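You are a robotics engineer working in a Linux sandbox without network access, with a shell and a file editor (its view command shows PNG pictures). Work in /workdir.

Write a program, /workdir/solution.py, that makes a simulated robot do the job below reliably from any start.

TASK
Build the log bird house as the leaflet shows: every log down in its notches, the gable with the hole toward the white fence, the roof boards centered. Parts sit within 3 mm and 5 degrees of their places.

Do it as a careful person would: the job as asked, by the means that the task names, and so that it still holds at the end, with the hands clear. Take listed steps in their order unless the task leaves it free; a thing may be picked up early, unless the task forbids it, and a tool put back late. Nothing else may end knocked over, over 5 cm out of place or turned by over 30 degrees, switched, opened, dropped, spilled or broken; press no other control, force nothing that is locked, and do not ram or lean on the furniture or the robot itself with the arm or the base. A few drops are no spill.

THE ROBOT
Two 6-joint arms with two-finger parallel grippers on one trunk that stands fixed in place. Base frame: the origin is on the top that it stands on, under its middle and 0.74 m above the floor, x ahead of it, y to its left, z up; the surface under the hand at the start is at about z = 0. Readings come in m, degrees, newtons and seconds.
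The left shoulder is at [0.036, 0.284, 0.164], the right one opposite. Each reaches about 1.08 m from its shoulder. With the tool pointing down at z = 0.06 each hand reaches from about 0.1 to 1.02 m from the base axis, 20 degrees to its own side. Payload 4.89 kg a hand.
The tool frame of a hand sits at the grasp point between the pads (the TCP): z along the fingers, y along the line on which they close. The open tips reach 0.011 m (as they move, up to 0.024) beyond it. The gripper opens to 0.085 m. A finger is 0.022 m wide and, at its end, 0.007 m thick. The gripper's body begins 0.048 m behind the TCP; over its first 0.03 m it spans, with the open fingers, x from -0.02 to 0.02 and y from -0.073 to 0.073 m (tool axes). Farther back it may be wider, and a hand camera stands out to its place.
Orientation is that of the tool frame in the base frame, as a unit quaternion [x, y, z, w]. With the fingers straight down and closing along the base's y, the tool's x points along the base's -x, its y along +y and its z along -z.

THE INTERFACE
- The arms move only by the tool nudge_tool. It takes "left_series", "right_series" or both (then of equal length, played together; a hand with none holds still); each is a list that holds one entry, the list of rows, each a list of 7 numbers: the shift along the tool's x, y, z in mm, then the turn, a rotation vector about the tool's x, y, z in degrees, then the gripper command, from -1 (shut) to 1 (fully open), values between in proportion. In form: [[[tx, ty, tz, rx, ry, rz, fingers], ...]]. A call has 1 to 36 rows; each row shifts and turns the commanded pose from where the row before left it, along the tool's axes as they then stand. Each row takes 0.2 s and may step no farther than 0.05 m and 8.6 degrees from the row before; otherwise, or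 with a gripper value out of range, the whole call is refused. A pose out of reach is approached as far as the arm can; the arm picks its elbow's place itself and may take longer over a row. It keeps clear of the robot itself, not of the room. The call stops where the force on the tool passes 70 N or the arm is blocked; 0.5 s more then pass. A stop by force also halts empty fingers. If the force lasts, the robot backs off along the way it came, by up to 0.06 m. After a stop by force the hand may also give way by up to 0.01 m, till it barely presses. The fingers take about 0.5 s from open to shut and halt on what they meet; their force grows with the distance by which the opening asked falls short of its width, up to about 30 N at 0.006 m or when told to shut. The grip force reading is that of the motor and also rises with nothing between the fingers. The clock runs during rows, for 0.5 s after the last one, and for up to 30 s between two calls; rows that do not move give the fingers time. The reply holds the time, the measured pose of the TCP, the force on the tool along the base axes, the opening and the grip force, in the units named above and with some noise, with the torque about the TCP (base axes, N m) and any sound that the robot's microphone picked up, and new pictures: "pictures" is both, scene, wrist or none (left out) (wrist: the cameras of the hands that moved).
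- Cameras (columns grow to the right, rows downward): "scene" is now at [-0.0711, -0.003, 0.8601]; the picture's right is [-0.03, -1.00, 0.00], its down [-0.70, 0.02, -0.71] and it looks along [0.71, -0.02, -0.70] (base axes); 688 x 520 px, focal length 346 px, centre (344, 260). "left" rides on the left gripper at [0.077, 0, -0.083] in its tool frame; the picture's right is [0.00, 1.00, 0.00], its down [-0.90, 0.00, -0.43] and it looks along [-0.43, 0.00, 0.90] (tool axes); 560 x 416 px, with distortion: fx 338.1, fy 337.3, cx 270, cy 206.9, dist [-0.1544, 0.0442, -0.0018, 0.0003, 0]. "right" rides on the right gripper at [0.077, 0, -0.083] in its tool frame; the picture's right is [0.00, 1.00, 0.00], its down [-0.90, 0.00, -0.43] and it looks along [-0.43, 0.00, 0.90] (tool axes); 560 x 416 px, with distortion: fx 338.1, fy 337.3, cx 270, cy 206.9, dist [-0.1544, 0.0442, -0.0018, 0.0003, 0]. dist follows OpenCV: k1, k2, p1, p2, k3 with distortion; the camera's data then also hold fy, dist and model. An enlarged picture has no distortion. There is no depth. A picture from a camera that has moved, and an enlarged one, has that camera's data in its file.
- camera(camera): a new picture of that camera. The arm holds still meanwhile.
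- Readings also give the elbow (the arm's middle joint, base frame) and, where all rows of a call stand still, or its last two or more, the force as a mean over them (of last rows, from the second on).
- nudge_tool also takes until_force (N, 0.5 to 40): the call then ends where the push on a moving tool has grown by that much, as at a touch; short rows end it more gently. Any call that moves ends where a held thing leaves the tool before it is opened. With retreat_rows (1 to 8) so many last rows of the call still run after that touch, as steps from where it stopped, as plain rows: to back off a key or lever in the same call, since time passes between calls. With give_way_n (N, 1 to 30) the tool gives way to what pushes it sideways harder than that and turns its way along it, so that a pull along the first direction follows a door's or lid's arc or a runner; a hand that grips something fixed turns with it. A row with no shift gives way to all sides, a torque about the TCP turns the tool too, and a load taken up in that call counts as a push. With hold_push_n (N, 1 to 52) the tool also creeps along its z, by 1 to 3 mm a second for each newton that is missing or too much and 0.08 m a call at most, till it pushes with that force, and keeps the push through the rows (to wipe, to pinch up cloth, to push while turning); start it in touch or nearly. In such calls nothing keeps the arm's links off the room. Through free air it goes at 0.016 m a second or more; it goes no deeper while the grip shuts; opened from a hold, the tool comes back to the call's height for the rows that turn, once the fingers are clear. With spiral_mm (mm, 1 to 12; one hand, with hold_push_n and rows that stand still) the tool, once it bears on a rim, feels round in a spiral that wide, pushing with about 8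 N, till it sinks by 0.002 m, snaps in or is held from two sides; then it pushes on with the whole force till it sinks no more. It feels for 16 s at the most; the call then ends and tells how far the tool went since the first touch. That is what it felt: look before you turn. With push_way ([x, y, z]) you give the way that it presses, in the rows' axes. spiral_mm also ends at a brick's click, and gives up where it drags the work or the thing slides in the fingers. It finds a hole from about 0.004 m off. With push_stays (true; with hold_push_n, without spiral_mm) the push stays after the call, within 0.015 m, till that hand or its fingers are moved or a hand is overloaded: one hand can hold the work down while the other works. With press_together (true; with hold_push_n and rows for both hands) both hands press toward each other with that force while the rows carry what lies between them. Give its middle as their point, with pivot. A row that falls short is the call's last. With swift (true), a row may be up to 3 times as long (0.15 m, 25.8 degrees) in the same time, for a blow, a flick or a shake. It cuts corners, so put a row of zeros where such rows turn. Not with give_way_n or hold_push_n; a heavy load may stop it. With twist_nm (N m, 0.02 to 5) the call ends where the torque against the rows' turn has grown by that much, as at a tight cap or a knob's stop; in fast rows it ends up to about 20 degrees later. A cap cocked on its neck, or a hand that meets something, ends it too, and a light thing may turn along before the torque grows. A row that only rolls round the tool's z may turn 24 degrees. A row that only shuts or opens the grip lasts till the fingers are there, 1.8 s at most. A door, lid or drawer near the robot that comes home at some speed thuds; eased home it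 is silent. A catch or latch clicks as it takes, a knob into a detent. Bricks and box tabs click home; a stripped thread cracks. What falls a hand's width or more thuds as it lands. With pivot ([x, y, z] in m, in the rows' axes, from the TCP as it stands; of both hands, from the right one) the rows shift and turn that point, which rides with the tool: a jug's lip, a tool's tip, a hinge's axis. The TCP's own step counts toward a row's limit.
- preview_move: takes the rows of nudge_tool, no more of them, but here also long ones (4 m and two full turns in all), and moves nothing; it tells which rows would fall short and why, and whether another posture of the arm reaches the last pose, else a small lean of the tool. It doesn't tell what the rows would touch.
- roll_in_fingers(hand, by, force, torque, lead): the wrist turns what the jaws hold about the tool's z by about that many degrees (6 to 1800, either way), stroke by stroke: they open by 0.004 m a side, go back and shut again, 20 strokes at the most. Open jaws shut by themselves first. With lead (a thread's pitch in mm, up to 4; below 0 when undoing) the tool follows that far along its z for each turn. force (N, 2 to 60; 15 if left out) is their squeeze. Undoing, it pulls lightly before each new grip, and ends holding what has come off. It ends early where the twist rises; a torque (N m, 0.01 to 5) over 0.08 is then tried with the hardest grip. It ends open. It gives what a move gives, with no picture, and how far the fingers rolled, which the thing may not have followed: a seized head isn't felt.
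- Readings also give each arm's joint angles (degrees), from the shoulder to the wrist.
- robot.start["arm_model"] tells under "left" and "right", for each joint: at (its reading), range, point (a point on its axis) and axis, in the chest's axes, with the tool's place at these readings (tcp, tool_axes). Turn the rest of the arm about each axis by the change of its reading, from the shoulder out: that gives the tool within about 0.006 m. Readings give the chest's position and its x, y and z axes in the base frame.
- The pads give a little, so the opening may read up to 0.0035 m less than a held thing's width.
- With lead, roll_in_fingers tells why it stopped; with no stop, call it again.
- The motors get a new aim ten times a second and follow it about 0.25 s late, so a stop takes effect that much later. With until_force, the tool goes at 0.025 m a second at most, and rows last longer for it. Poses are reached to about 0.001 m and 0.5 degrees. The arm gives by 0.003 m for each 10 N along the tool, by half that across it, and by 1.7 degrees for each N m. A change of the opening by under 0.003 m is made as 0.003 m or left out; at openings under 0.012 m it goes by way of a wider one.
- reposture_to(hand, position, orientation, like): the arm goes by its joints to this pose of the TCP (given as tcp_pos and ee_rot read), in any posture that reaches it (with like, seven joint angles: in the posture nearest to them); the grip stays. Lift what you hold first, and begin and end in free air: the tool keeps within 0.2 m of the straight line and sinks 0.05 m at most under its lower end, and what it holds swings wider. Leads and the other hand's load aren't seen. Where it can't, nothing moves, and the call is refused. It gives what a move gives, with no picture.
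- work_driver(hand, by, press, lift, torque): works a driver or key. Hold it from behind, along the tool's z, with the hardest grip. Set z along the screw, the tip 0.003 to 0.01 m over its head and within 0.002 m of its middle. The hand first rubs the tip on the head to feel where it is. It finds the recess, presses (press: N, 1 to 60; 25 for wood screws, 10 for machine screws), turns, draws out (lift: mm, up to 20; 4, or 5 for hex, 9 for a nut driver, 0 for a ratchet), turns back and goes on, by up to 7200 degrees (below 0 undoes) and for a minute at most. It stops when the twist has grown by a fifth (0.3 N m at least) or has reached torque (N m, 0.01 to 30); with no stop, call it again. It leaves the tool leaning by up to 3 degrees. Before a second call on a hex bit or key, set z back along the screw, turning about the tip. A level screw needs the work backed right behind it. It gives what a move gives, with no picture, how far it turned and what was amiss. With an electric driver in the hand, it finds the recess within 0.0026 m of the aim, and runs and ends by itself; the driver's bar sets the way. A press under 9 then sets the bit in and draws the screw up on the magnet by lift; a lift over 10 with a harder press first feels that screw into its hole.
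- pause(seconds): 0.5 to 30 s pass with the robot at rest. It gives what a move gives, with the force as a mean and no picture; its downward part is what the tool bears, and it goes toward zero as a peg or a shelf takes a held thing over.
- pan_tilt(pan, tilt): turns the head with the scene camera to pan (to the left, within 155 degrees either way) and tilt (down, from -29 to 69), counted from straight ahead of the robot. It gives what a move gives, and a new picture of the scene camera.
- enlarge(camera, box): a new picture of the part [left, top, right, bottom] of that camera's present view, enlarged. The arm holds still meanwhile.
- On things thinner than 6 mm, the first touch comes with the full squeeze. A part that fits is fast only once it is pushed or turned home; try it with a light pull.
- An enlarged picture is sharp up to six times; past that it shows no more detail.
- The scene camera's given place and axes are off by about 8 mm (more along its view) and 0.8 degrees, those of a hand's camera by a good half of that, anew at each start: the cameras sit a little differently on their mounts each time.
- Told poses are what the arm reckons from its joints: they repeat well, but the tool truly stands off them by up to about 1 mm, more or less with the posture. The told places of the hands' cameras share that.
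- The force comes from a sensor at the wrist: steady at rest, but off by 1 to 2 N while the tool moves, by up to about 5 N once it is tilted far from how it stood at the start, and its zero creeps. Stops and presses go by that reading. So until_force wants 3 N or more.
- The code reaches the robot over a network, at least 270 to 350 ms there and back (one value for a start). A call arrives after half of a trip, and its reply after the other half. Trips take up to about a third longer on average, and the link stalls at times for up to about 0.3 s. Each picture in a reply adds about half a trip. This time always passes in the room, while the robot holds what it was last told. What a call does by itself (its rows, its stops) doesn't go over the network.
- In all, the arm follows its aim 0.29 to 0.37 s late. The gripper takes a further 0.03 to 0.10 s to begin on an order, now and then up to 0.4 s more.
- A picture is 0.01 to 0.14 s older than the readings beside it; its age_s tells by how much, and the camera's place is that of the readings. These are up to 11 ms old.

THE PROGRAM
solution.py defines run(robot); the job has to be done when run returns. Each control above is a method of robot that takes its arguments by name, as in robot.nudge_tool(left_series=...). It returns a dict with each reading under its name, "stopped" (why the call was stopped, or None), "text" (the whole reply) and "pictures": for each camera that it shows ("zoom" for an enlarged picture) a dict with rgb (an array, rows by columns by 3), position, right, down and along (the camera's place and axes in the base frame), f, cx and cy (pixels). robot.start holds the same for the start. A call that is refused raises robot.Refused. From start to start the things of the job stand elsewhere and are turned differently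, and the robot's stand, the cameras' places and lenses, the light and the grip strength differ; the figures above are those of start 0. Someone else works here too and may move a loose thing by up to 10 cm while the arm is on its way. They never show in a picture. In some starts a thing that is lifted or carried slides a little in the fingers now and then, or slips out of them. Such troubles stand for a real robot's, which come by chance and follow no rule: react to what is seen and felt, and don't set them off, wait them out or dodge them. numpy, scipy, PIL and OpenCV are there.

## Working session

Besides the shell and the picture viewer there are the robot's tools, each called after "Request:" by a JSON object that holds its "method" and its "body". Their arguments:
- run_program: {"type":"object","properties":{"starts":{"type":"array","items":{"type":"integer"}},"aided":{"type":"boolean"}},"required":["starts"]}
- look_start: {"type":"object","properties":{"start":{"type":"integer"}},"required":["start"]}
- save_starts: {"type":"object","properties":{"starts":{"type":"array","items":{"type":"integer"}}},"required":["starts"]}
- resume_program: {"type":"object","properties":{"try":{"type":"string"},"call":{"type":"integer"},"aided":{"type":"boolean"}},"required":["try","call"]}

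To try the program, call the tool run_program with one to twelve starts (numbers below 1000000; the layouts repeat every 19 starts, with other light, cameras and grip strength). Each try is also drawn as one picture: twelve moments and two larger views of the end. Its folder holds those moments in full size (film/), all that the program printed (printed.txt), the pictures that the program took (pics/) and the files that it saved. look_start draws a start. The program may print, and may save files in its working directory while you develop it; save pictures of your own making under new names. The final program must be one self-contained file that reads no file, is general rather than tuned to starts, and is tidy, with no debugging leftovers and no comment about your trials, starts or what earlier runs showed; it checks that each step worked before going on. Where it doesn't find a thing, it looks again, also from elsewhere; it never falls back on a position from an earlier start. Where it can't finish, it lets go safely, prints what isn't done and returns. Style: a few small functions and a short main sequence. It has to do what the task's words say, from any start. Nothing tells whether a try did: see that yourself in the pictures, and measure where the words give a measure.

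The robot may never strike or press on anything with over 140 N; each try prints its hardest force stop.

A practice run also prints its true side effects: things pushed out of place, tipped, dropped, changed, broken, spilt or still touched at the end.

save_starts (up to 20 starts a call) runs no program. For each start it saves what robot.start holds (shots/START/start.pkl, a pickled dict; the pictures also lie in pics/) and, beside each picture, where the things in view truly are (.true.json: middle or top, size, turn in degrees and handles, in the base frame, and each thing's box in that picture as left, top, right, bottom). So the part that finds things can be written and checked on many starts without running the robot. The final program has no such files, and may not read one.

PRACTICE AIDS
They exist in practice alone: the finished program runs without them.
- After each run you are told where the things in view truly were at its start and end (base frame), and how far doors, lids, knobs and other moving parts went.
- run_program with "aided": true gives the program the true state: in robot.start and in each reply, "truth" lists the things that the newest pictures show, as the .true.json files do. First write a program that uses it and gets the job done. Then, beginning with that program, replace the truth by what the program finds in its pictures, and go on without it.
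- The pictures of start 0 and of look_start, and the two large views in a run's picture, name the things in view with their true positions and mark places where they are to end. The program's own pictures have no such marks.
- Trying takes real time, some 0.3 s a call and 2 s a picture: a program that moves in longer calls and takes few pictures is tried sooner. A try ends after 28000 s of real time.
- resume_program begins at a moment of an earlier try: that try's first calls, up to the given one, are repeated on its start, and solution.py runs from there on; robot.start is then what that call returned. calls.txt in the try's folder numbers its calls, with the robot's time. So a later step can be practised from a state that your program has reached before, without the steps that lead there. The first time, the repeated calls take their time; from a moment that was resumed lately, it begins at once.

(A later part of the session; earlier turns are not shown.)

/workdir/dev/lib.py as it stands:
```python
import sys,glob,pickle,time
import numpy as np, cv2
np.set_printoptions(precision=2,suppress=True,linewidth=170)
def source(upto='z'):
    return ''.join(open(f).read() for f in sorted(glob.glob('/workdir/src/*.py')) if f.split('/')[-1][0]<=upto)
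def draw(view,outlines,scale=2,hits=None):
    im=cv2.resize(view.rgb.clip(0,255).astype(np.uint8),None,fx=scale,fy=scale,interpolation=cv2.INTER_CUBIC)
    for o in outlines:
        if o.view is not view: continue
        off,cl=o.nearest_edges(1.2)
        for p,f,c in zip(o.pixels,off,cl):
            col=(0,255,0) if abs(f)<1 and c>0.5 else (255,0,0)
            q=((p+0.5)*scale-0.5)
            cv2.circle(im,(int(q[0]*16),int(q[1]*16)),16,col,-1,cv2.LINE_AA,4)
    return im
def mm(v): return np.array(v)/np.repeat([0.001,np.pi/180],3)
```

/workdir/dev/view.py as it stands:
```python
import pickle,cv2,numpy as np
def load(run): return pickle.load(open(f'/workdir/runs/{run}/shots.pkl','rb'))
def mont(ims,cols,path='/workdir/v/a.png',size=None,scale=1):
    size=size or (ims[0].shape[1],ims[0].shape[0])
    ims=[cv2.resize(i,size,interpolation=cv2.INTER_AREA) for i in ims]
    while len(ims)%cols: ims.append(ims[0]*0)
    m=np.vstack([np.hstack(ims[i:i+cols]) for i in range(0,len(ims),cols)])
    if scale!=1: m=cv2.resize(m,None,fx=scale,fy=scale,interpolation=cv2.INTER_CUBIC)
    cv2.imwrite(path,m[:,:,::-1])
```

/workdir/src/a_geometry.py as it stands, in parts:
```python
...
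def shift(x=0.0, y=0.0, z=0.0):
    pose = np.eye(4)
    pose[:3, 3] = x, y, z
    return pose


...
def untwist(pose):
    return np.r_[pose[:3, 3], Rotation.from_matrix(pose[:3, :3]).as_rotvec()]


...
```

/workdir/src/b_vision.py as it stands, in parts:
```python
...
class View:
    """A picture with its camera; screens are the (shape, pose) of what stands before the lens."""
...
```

View /workdir/v/a.png

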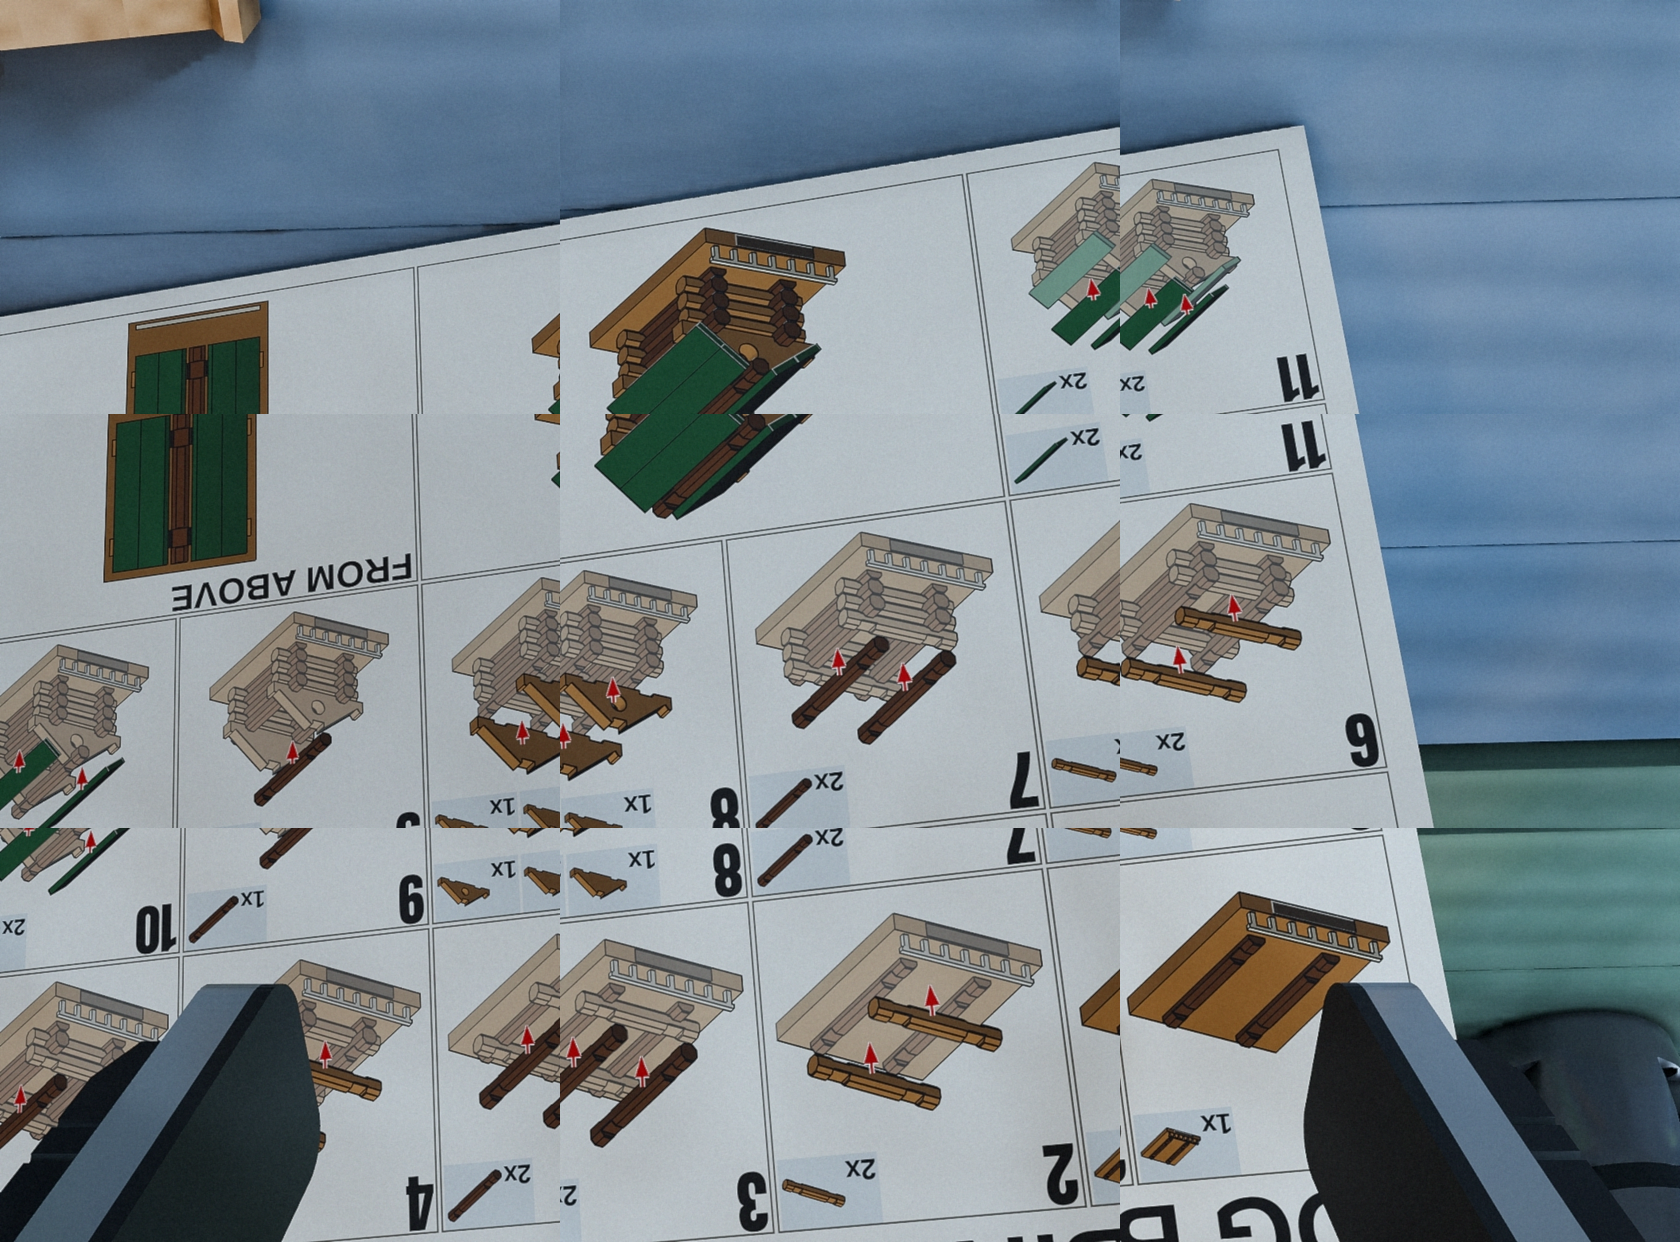

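```bash
cd /workdir; python3 -c "
import pickle,numpy as np
np.set_printoptions(precision=4,suppress=True)
for n in (0,5):
  s=pickle.load(open(f'shots/{n}/start.pkl','rb'))
  for k,v in s.items():
    if k=='arm_model':
        for side in v:
            print(side)
            for kk,vv in v[side].items():
                if isinstance(vv,list) and isinstance(vv[0],dict):
                    for j in vv: print('  ',j)
                else: print('  ',kk,vv)
    elif k not in('pictures','text'): print(k,v)
"; python3 dev/feas.py
```

```text
stopped None
t 0.0
left_tcp_pos [0.523, 0.2027, 0.2838]
left_ee_rot [0.0, 1.0, 0.0, 0.0]
left_contact_force [0.0, 0.0, 0.0]
left_ft_torque [0.0, 0.0, 0.0]
left_gripper_width 0.085
left_grip_force 0.1
left_joint angles [9.9, 0.9, 0.0, 98.4, 99.2, 90.0, 9.9]
left_elbow [0.065, 0.4121, 0.589]
right_tcp_pos [0.6533, -0.2815, 0.2719]
right_ee_rot [-0.001, 1.0, 0.0, 0.0]
right_contact_force [0.0, 0.0, 0.0]
right_ft_torque [0.0, 0.0, 0.0]
right_gripper_width 0.085
right_grip_force 0.1
right_joint angles [0.4, 14.6, 0.0, 84.4, 99.0, 90.0, 0.3]
right_elbow [0.167, -0.4119, 0.5751]
chest position [-0.0002, -0.0001, 0.1639]
chest axes [[1.0, 0.0, 0.0], [0.0, 1.0, 0.0], [0.0, 0.0, 1.0]]
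head pan, tilt [-2.0, 44.7]
left
   at [9.94, 0.9, 0.0, 98.35, 99.25, 89.98, 9.93]
   range [[-170.0, 170.0], [-95.0, 112.0], [0.0, 0.0], [2.0, 164.0], [-66.0, 273.0], [-170.0, 170.0], [-175.0, 175.0]]
   point [[0.06, 0.42, 0.0], [0.0362, 0.2841, 0.0], [0.0362, 0.2841, 0.0], [0.0654, 0.412, 0.425], [0.4465, 0.3452, 0.362], [0.4245, 0.2201, 0.362], [0.523, 0.2028, 0.2619]]
   axis [[0.0, 0.0, -1.0], [0.1726, 0.985, 0.0], [0.0, 0.0, 0.0], [0.1726, 0.985, 0.0], [-0.1726, -0.985, 0.0], [0.985, -0.1726, -0.0001], [0.0002, 0.0004, 1.0]]
   slides [False, False, False, False, False, False, False]
   tcp [0.523, 0.2027, 0.1199]
   tool_axes [[-1.0, 0.0001, 0.0002], [0.0001, 1.0, -0.0004], [-0.0002, -0.0004, -1.0]]
right
   at [0.42, 14.62, 0.0, 84.4, 98.99, 89.95, 0.3]
   range [[-170.0, 170.0], [-95.0, 112.0], [0.0, 0.0], [2.0, 164.0], [-66.0, 273.0], [-170.0, 170.0], [-175.0, 175.0]]
   point [[0.06, -0.42, 0.0], [0.059, -0.282, 0.0], [0.059, -0.282, 0.0], [0.1672, -0.4122, 0.4113], [0.5544, -0.4094, 0.3498], [0.5534, -0.2824, 0.3498], [0.6534, -0.2816, 0.2498]]
   axis [[0.0, 0.0, 1.0], [-0.0073, 1.0, 0.0], [0.0, 0.0, 0.0], [-0.0073, 1.0, 0.0], [0.0073, -1.0, 0.0], [-1.0, -0.0073, 0.0005], [-0.0005, 0.0008, -1.0]]
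   slides [False, False, False, False, False, False, False]
   tcp [0.6533, -0.2814, 0.1077]
   tool_axes [[-1.0, -0.002, 0.0005], [-0.002, 1.0, 0.0008], [-0.0005, 0.0008, -1.0]]
stopped None
t 0.0
left_tcp_pos [0.584, 0.1248, 0.2941]
left_ee_rot [0.0, 1.0, -0.001, 0.0]
left_contact_force [0.0, 0.0, 0.0]
left_ft_torque [0.0, 0.0, 0.0]
left_gripper_width 0.0853
left_grip_force 0.0
left_joint angles [16.5, 13.1, 0.0, 83.0, 96.2, 90.0, 16.5]
left_elbow [0.1501, 0.3859, 0.5781]
right_tcp_pos [0.6536, -0.2818, 0.2725]
right_ee_rot [-0.001, 1.0, -0.001, 0.001]
right_contact_force [0.0, 0.0, 0.0]
right_ft_torque [0.0, 0.0, 0.0]
right_gripper_width 0.0853
right_grip_force 0.0
right_joint angles [0.4, 14.6, 0.0, 84.4, 99.0, 90.1, 0.3]
right_elbow [0.167, -0.412, 0.5749]
chest position [-0.0001, -0.0001, 0.1639]
chest axes [[1.0, 0.0, 0.0], [0.0, 1.0, 0.0], [0.0, 0.0, 1.0]]
head pan, tilt [-0.1, 44.9]
left
   at [16.52, 13.1, 0.0, 83.03, 96.19, 89.95, 16.52]
   range [[-170.0, 170.0], [-95.0, 112.0], [0.0, 0.0], [2.0, 164.0], [-66.0, 273.0], [-170.0, 170.0], [-175.0, 175.0]]
   point [[0.06, 0.42, 0.0], [0.0208, 0.2877, 0.0], [0.0208, 0.2877, 0.0], [0.1504, 0.3859, 0.414], [0.5241, 0.2751, 0.3721], [0.488, 0.1533, 0.3721], [0.5839, 0.1248, 0.2722]]
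   axis [[0.0, 0.0, -1.0], [0.2843, 0.9587, 0.0], [0.0, 0.0, 0.0], [0.2843, 0.9587, 0.0], [-0.2843, -0.9587, 0.0], [0.9587, -0.2843, 0.001], [-0.0007, 0.001, 1.0]]
   slides [False, False, False, False, False, False, False]
   tcp [0.584, 0.1247, 0.1302]
   tool_axes [[-1.0, -0.0002, -0.0007], [-0.0002, 1.0, -0.001], [0.0007, -0.001, -1.0]]
right
   at [0.4, 14.58, 0.0, 84.38, 99.04, 90.05, 0.31]
   range [[-170.0, 170.0], [-95.0, 112.0], [0.0, 0.0], [2.0, 164.0], [-66.0, 273.0], [-170.0, 170.0], [-175.0, 175.0]]
   point [[0.06, -0.42, 0.0], [0.059, -0.282, 0.0], [0.059, -0.282, 0.0], [0.167, -0.4122, 0.4113], [0.5542, -0.4095, 0.3503], [0.5533, -0.2825, 0.3503], [0.6534, -0.2819, 0.2504]]
   axis [[0.0, 0.0, 1.0], [-0.0071, 1.0, 0.0], [0.0, 0.0, 0.0], [-0.0071, 1.0, 0.0], [0.0071, -1.0, 0.0], [-1.0, -0.0071, -0.0015], [0.0015, -0.0009, -1.0]]
   slides [False, False, False, False, False, False, False]
   tcp [0.6536, -0.282, 0.1084]
   tool_axes [[-1.0, -0.0016, -0.0015], [-0.0016, 1.0, -0.0009], [0.0015, -0.0009, -1.0]]
    longL(l)      longR(r)      ridge l       ridge r       farshort l    farshort r   boardL up    boardR up
 0  69  +0 -10    69  +0  -5    69  +0  -5    72  -8  -5   X27 +20 +45    67 -15 -30    69  +0  +0    99  +0  +0  
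 1  69 -26 -25    67 -17 -20    70 -17 -15    67  -8 -20   X37 +20 +45    67 -20 -35    70 -17 -15    78  +0  +0  
 2  70 -26 -25    70 -17 -15    67  -8 -15    72  -8 -20   X23 +20 +45    70  +0 -25    68 -26 -15    92  +0  +0  
 3  68  -8 -10    68 -17 -10    69  -8  -5    72  +0 -15   X41 +20 +45   X65 -20 -45    69  +0  +0    81  +0  +0  
 4  67  -8 -20    68  -8 -15    68  -8 -15    69  -8 -10   X54 +20 +45   X54 -20 -45    73  +0  -5    71  +0  +0  
 5  67  -8 -10    67  -8  -5    69  -8  -5    71  +0 -10   X28 +20 +45    68 -10 -35    70  +0  -5    95  +0  +0  
 6  70  -8 -10    71  -8  -5    68  -8  -5    72  -8  -5   X34 +20 +45    67 -10 -40    70  +0  +0    92  +0  +0  
 7  71  +0  -5    75  +0  -5    71  +0  +0    73  +0  -5   X33 +20 +45    67 -20 -30    75  +0  +0    104  +0  +0  
 8  71  +0  -5    71  +0  +0    73  +0  +0    67  -8  -5   X31 +20 +20    85 -10 -20    72  +0  +0    122  +0  +0  
 9  67 -17 -15    67 -17 -20    67  -8 -15    71 -17 -15    67  +0 +35   X35 -20 -45    75  +0  +0    67  +0 -10  
10  126  +0  +0    104  +0  +0    129  +0  +0    120  +0  +0    72  +0  +0    71  +0  +0    159  +0  +0    101  +0  +0  
11  69  +0  +0    68  +0 -10    72  -8 -10    76  +0  -5    86  +0 +20   X28 -20 +25    125  +0  +0    67  -8  -5  
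12  68  +0  -5    75  +0  +0    79  +0  -5    73  +0  +0   X29 +20 +45    67 -10 -25    74  +0  +0    109  +0  +0  
13  71  -8 -10    68  +0  +0    70  -8  -5    75  +0  -5   X21  -5  +0    67 -20 -20    72  +0  -5    106  +0  +0  
14  68  -8 -10    70  +0  -5    69  -8  -5    68  -8  -5   X20  -5  +0    67  -5 -25    70  -8  -5    104  +0  +0  
15  67 -26 -15    67  -8 -20    68  +0 -15    67 -17 -15   X42 +20 +45   X66 -20 -45    68  -8 -10    79  +0  +0  
16  70  +0  -5    76  +0  -5    70  +0  +0    75  +0  -5   X33 +20 +45    67 -20 -30    75  +0  +0    105  +0  +0  
17  68  -8 -10    67  +0 -10    69  -8  -5    68  +0 -10   X36 +20 +45    67 -20 -40    67  +0  +0    89  +0  +0  
18  69 -35 -25   X61 -35 -30    68 -17 -20    68 -17 -30   X61 +20 +45        none      68  -8  -5    67 -17 -15  
```

```bash
cd /workdir; df -h . | tail -1; ls runs/006_start0/pics | head -12; cat runs/006_start0/pics/$(ls runs/006_start0/pics | grep json | sed -n 5p); du -sh runs/*; python3 - <<'E'
import pickle,numpy as np,sys
sys.path.insert(0,'/workdir/dev')
from lib import *
exec(source('b'))
np.set_printoptions(precision=3,suppress=True)
for n in range(8):
    s=pickle.load(open(f'/workdir/shots/{n}/start.pkl','rb'))
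    for side in('left','right'):
        T=shift(*s[side+'_tcp_pos']); T[:3,:3]=np.array(s['arm_model'][side]['tool_axes']).T
        p=s['pictures'][side]
        v=View(p); print(n,side,mm(untwist(inv(T)@v.told)),p['f'],p['cx'],p['cy'],p['dist'],s[side+'_tcp_pos'], s[side+'_ee_rot'])
print({k:v for k,v in p.items() if k!='rgb'})
print(s['text'])
E
```

```text
/dev/vda        252G  1.6G   80G   2% /
000_left.json
000_left.png
000_right.json
000_right.png
000_scene.json
000_scene.png
006_right.json
006_right.png
007_zoom.json
007_zoom.png
010_right.json
010_right.png
{"position": [0.6196, -0.2087, 0.3667], "right": [-1.0, 0.0084, -0.0007], "down": [-0.0006, 0.003, 1.0], "along": [0.0084, 1.0, -0.003], "f": 554.7, "cx": 280.1, "cy": 202.2, "age_s": 0.041}1.4M	runs/002_start1
17M	runs/003_start0
26M	runs/004_start0
47M	runs/005_start0
48M	runs/006_start0
0 left [ 76.017   0.159 -83.285 -20.005 -19.922  88.417] 338.1 270.0 206.9 [-0.154  0.044 -0.002  0.     0.   ] [0.523, 0.2027, 0.2838] [0.0, 1.0, 0.0, 0.0]
0 right [ 77.942  -0.278 -82.561 -19.992 -19.894  88.429] 338.1 270.0 206.9 [-0.154  0.044 -0.002  0.     0.   ] [0.6533, -0.2815, 0.2719] [-0.001, 1.0, 0.0, 0.0]
1 left [ 76.75    0.632 -82.947 -20.077 -19.942  88.363] 338.1 270.0 206.9 [-0.154  0.044 -0.002  0.     0.   ] [0.5447, 0.1342, 0.2731] [0.0, 1.0, -0.001, 0.0]
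1 right [ 76.833  -0.931 -83.069 -20.078 -19.933  88.345] 338.1 270.0 206.9 [-0.154  0.044 -0.002  0.     0.   ] [0.6534, -0.2819, 0.2717] [0.0, 1.0, 0.0, 0.0]
2 left [ 76.825  -0.992 -82.777 -19.956 -20.093  88.333] 338.1 270.0 206.9 [-0.154  0.044 -0.002  0.     0.   ] [0.5965, 0.217, 0.2985] [0.0, 1.0, 0.0, 0.0]
2 right [ 76.773   1.144 -82.733 -19.982 -20.09   88.339] 338.1 270.0 206.9 [-0.154  0.044 -0.002  0.     0.   ] [0.6527, -0.2824, 0.2716] [-0.001, 1.0, -0.001, -0.001]
3 left [ 76.625   0.379 -82.977 -20.01  -19.932  88.358] 338.1 270.0 206.9 [-0.154  0.044 -0.002  0.     0.   ] [0.549, 0.1171, 0.3184] [0.0, 1.0, 0.0, 0.0]
3 right [ 77.141  -0.716 -82.861 -20.018 -19.938  88.355] 338.1 270.0 206.9 [-0.154  0.044 -0.002  0.     0.   ] [0.6535, -0.282, 0.2714] [0.0, 1.0, 0.0, 0.0]
4 left [ 76.858  -0.493 -83.238 -20.003 -19.979  88.423] 338.1 270.0 206.9 [-0.154  0.044 -0.002  0.     0.   ] [0.5539, 0.0906, 0.3413] [0.0, 1.0, 0.0, 0.0]
4 right [ 76.909   0.539 -82.492 -19.991 -19.978  88.44 ] 338.1 270.0 206.9 [-0.154  0.044 -0.002  0.     0.   ] [0.3874, -0.2747, 0.3163] [0.001, 1.0, 0.0, 0.0]
5 left [ 76.044  -0.866 -80.752 -19.939 -19.961  88.359] 338.1 270.0 206.9 [-0.154  0.044 -0.002  0.     0.   ] [0.584, 0.1248, 0.2941] [0.0, 1.0, -0.001, 0.0]
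5 right [ 76.675   0.348 -82.715 -19.95  -19.968  88.364] 338.1 270.0 206.9 [-0.154  0.044 -0.002  0.     0.   ] [0.6536, -0.2818, 0.2725] [-0.001, 1.0, -0.001, 0.001]
6 left [ 77.301   1.156 -83.201 -20.004 -19.903  88.317] 338.1 270.0 206.9 [-0.154  0.044 -0.002  0.     0.   ] [0.5469, 0.1244, 0.3023] [0.001, 1.0, 0.0, 0.0]
6 right [ 76.375  -0.766 -82.923 -20.021 -19.92   88.32 ] 338.1 270.0 206.9 [-0.154  0.044 -0.002  0.     0.   ] [0.6536, -0.2823, 0.2716] [0.0, 1.0, 0.0, 0.0]
7 left [ 76.675   0.616 -83.224 -19.956 -20.005  88.396] 338.1 270.0 206.9 [-0.154  0.044 -0.002  0.     0.   ] [0.5846, 0.1055, 0.2762] [0.0, 1.0, -0.001, 0.0]
7 right [ 77.     -0.974 -83.202 -19.933 -19.992  88.397] 338.1 270.0 206.9 [-0.154  0.044 -0.002  0.     0.   ] [0.6537, -0.2814, 0.2716] [0.0, 1.0, 0.001, 0.0]
{'position': array([ 0.577, -0.282,  0.355]), 'right': array([0.001, 1.   , 0.001]), 'down': array([ 0.903, -0.001,  0.43 ]), 'along': array([ 0.43 ,  0.001, -0.903]), 'f': 338.1, 'cx': 270.0, 'cy': 206.9, 'fy': 337.3, 'dist': array([-0.154,  0.044, -0.002,  0.   ,  0.   ]), 'model': 'radial', 'age_s': 0.094}
t: 0.0
left_tcp_pos: [0.5846, 0.1055, 0.2762]
left_ee_rot: [0.0, 1.0, -0.001, 0.0]
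left_contact_force: [0.0, 0.0, 0.0]
left_ft_torque: [0.0, 0.0, 0.0]
left_gripper_width: 0.0853
left_grip_force: 0.0
left_joint angles: [18.3, 14.8, 0.0, 83.5, 98.3, 89.9, 18.3]
left_elbow: [0.161, 0.379, 0.575]
right_tcp_pos: [0.6537, -0.2814, 0.2716]
right_ee_rot: [0.0, 1.0, 0.001, 0.0]
right_contact_force: [0.0, 0.0, 0.0]
right_ft_torque: [0.0, 0.0, 0.0]
right_gripper_width: 0.0853
right_grip_force: 0.0
right_joint angles: [0.4, 14.6, 0.0, 84.4, 99.0, 89.9, 0.4]
right_elbow: [0.1669, -0.412, 0.575]
chest position: [-0.0002, 0.0, 0.164]
chest axes: [[1.0, 0.0, 0.0], [0.0, 1.0, 0.0], [0.0, 0.0, 1.0]]
head pan, tilt: [-12.0, 51.1]
```

```bash
cd /workdir; cat > /tmp/m.py <<'E'
import sys; sys.path.insert(0,'/workdir/dev')
from view import *
ims=[]
for n in range(1,13):
    s=pickle.load(open(f'/workdir/shots/{n}/start.pkl','rb'))
    ims.append(s['pictures']['scene']['rgb'][120:440,60:620])
mont(ims,3,'/workdir/v/a.png')
E
python3 /tmp/m.py; grep -h "leant\|stopped" runs/00*/printed.txt | head
```

```text
go left [0.72 0.03 0.33] err mm [-0.1 27.9 16.6] deg [ -8.25   8.62 -34.84] stopped in row 9 (left hand): the arm was blocked (upper arm on something outside); the commanded pose is now the measured one [15.6, 53.5, 0.0, 8.3, 49.4, 81.3, -128.2] t 7.7
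the left upper arm leant on something, up to 77 N
stopped in row 9 (left hand): the arm was blocked (upper arm on something outside); the commanded pose is now the measured one
1.90 times; it has an f, cx and cy of its own dict_keys(['stopped', 'text', '1.90 times; it has an f, cx and cy of its own', 'truth', 'pictures']) {'position': array([0.7997, 0.111 , 0.4089]), 'right': array([ 0.5952, -0.7998, -0.0771]), 'down': array([-0.5865, -0.498 ,  0.6387]), 'along': array([-0.5492, -0.335 , -0.7656]), 'f': 640.9, 'cx': 259.2, 'cy': 212.0, 'age_s': 0.024}
the left upper arm leant on something, up to 12 N
gripper {'stopped': None, 'taken': ''}
gripper {'stopped': None, 'taken': ''}
gripper {'stopped': None, 'taken': ''}
gripper {'stopped': None, 'taken': ''}
gripper {'stopped': None, 'taken': ''}
```

View /workdir/v/a.png

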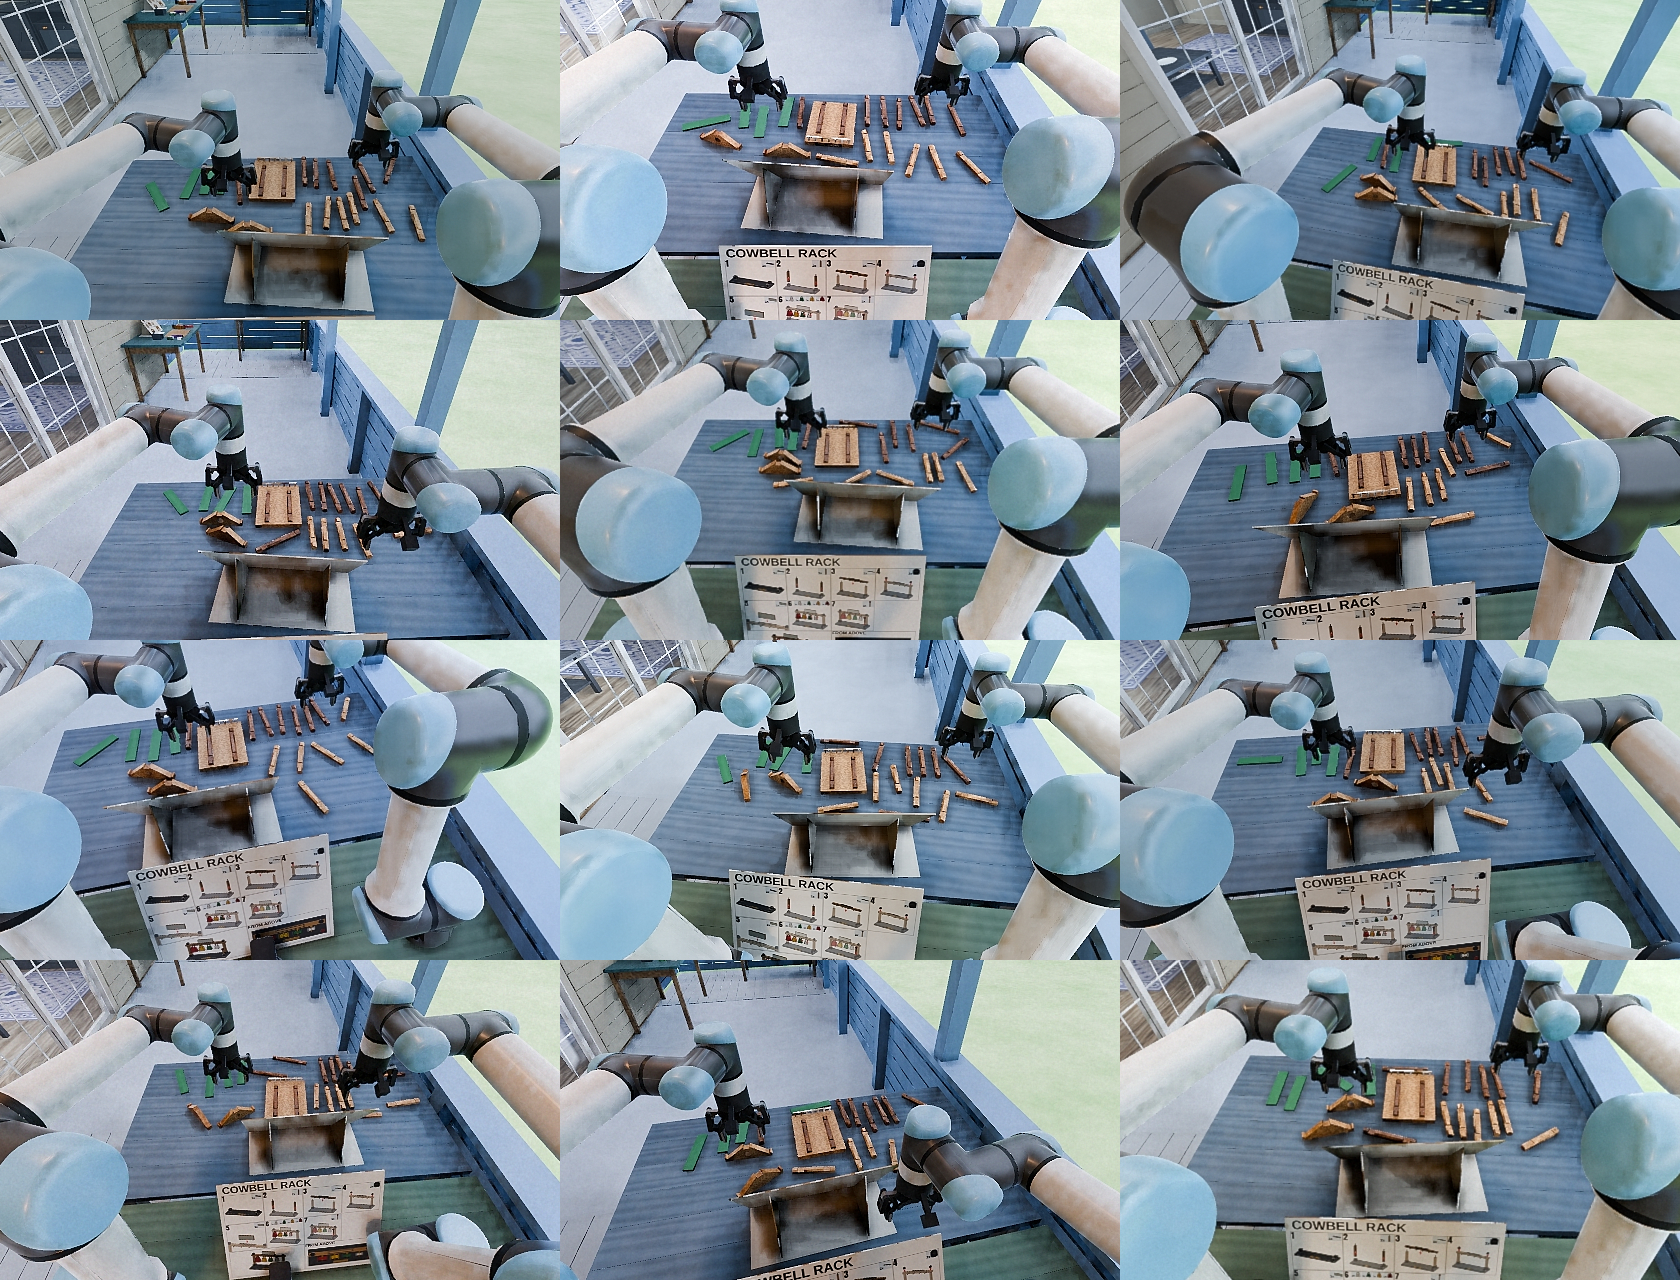

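```bash
cd /workdir; python3 - <<'E'
import pickle,numpy as np,sys
sys.path.insert(0,'/workdir/dev')
from lib import *; from view import *
exec(source('b'))
for run in('003_start0','004_start0','005_start0'):
  S=load(run)
  for i,s in enumerate(S):
    if s[1] in('left','right'):
        T=shift(*s[3]); T[:3,:3]=s[4]
        print(run,i,s[0],s[1],mm(untwist(inv(T)@View(s[2]).told)),s[2]['age_s'])
E
cat runs/005_start0/solution.py | tail -60
```

```text
003_start0 1 leaf left [ 77.72   0.16 -83.5  -20.01 -19.94  88.27] 0.047
003_start0 5 floor left [ 75.8    0.4  -83.1  -19.93 -19.92  88.43] 0.04
003_start0 6 gab left [ 75.97   0.03 -83.45 -19.95 -19.91  88.43] 0.029
003_start0 7 boards left [ 75.6    0.03 -83.25 -20.04 -19.88  88.43] 0.052
003_start0 8 logs right [ 77.93  -0.34 -82.59 -20.08 -19.94  88.4 ] 0.027
003_start0 9 logs right [ 77.84  -0.44 -82.96 -19.98 -19.86  88.42] 0.039
004_start0 0 leaf right [ 76.75   0.78 -81.86 -20.02 -20.19  88.34] 0.022
004_start0 10 card left [ 76.99   0.74 -83.15 -19.87 -20.06  88.3 ] 0.021
004_start0 11 card left [ 77.55   0.55 -83.05 -20.03 -19.97  88.36] 0.04
004_start0 13 gable left [ 77.71   0.29 -83.07 -19.89 -20.06  88.4 ] 0.053
004_start0 14 gable left [ 77.79  -0.04 -83.54 -20.05 -20.23  88.32] 0.052
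004_start0 16 logside left [ 76.91   1.1  -83.1  -20.04 -19.96  88.39] 0.048
005_start0 0 long_hover left [ 76.06   0.1  -83.21 -20.01 -19.99  88.38] 0.039
005_start0 1 long_pre left [ 75.65   0.18 -82.99 -19.9  -19.97  88.37] 0.052
005_start0 2 long_held left [ 75.8    0.17 -82.81 -20.03 -19.89  88.38] 0.029
005_start0 3 long right [ 77.1    0.88 -82.97 -20.11 -20.13  88.38] 0.049
005_start0 10 board_hover left [ 75.99   0.68 -82.3  -20.1  -19.9   88.38] 0.042
005_start0 11 board_pre left [ 75.63   0.18 -82.79 -20.02 -19.99  88.36] 0.031
005_start0 12 board_held left [ 75.82   0.18 -83.39 -20.   -19.92  88.42] 0.026
005_start0 13 board right [ 77.63   0.81 -82.64 -20.19 -20.16  88.39] 0.047
005_start0 20 gable_hover left [ 77.01   1.31 -83.15 -19.81 -20.01  88.36] 0.025
005_start0 21 gable_pre left [ 76.96   1.08 -82.76 -19.91 -20.    88.35] 0.034
005_start0 22 gable_held left [ 76.78   0.97 -82.98 -19.98 -19.83  88.39] 0.041
005_start0 23 gable right [ 77.27   1.17 -83.15 -19.98 -20.14  88.38] 0.047
005_start0 29 short_hover right [ 78.35  -0.54 -82.46 -20.11 -19.93  88.37] 0.042
005_start0 30 short_pre right [ 78.07  -0.4  -82.56 -20.08 -19.9   88.38] 0.042
005_start0 31 short_held right [ 77.8   -0.86 -82.92 -19.99 -19.9   88.37] 0.048
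005_start0 32 short left [ 77.01   0.87 -82.89 -20.08 -20.01  88.36] 0.042
005_start0 39 floor0 right [ 78.07   0.04 -82.68 -20.18 -19.93  88.5 ] 0.025
005_start0 40 floor1 right [ 78.2   -0.56 -82.84 -20.08 -19.95  88.38] 0.027
    r = arm.robot.nudge_tool(**{arm.side + '_series': [[[0, 0, 0, 0, 0, 0, g]]]})
    print('grip', g, r[arm.side + '_gripper_width'], r[arm.side + '_grip_force'], r[arm.side + '_contact_force'], r['t'])
    return r


def show(robot, A, B, name, p, yaw, g, s):
    R = rz(yaw) @ DOWN
    A.grip = g
    A.go([p[0], p[1], 0.15], R)
    keep(name + '_hover', robot.camera(camera=A.side), A)
    A.go(p, R)
    keep(name + '_pre', robot.camera(camera=A.side), A)
    grip(A, -1)
    A.go([p[0], p[1], 0.2], R)
    keep(name + '_held', robot.camera(camera=A.side), A)
    A.go([0.68, 0.06 * s, 0.35], DOWN)
    V = rz(90 * s) @ ry(-64.5) @ DOWN
    zc = 0.35 - 0.014 - (0.0 if 'gable' not in name else 0.0)
    B.go([0.68, -0.12 * s, zc + 0.034], V)
    B.go([0.68, -0.03 * s, zc + 0.034], V)
    keep(name, robot.camera(camera=B.side), B)
    zooms(robot, B, name + 'z', [[90, 72, 450, 340], [100, 137, 280, 271], [260, 137, 440, 271], [120, 172, 213, 241], [330, 172, 423, 241]])
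    if 'gable' not in name:
        B.go([0.68, -0.12 * s, zc + 0.034], V)
        A.go([0.68, 0.12 * s, 0.35], rz(90 * s) @ DOWN)
        B.go([0.68, -0.06 * s, zc + 0.034], V)
        zooms(robot, B, name + 'e', [[223, 172, 316, 241]])
    B.go([0.68, -0.2 * s, zc + 0.034], V)
    A.go([p[0], p[1], 0.2], R)
    A.go(p, R)
    grip(A, g)
    A.go([p[0], p[1], 0.15], R)


def run(robot):
    L, Rr = Arm(robot, 'left'), Arm(robot, 'right')
    L.go([0.6, 0.3, 0.36], DOWN)
    Rr.go([0.66, -0.25, 0.36], DOWN)
    show(robot, L, Rr, 'long', [0.835, 0.163, 0.026], 4, 0.1, 1)
    show(robot, L, Rr, 'board', [0.885, 0.304, 0.0245], -6, 0.3, 1)
    show(robot, L, Rr, 'gable', [0.73, 0.285, 0.05], -78, 0.2, 1)
    L.go([0.66, 0.3, 0.36], DOWN)
    Rr.go([0.66, -0.25, 0.36], DOWN)
    show(robot, Rr, L, 'short', [0.719, -0.272, 0.026], -9, 0.1, -1)
    L.go([0.66, 0.3, 0.36], DOWN)
    # is the floor loose?
    Rr.grip = -1
    Rr.go([0.76, -0.14, 0.15], DOWN)
    keep('floor0', robot.camera(camera='right'), Rr)
    Rr.go([0.68, -0.03, 0.2], rz(90) @ DOWN)
    Rr.go([0.675, -0.03, 0.03], rz(90) @ DOWN)
    for i in range(6):
        r = Rr.go(Rr.p + [0.005, 0, 0], until_force=8)
        print(r['right_contact_force'])
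        if r['stopped']:
            break
    Rr.go(Rr.p + [-0.01, 0, 0])
    Rr.go([0.68, -0.03, 0.2])
    r = Rr.go([0.76, -0.14, 0.15], DOWN)
    keep('floor1', robot.camera(camera='right'), Rr)
```

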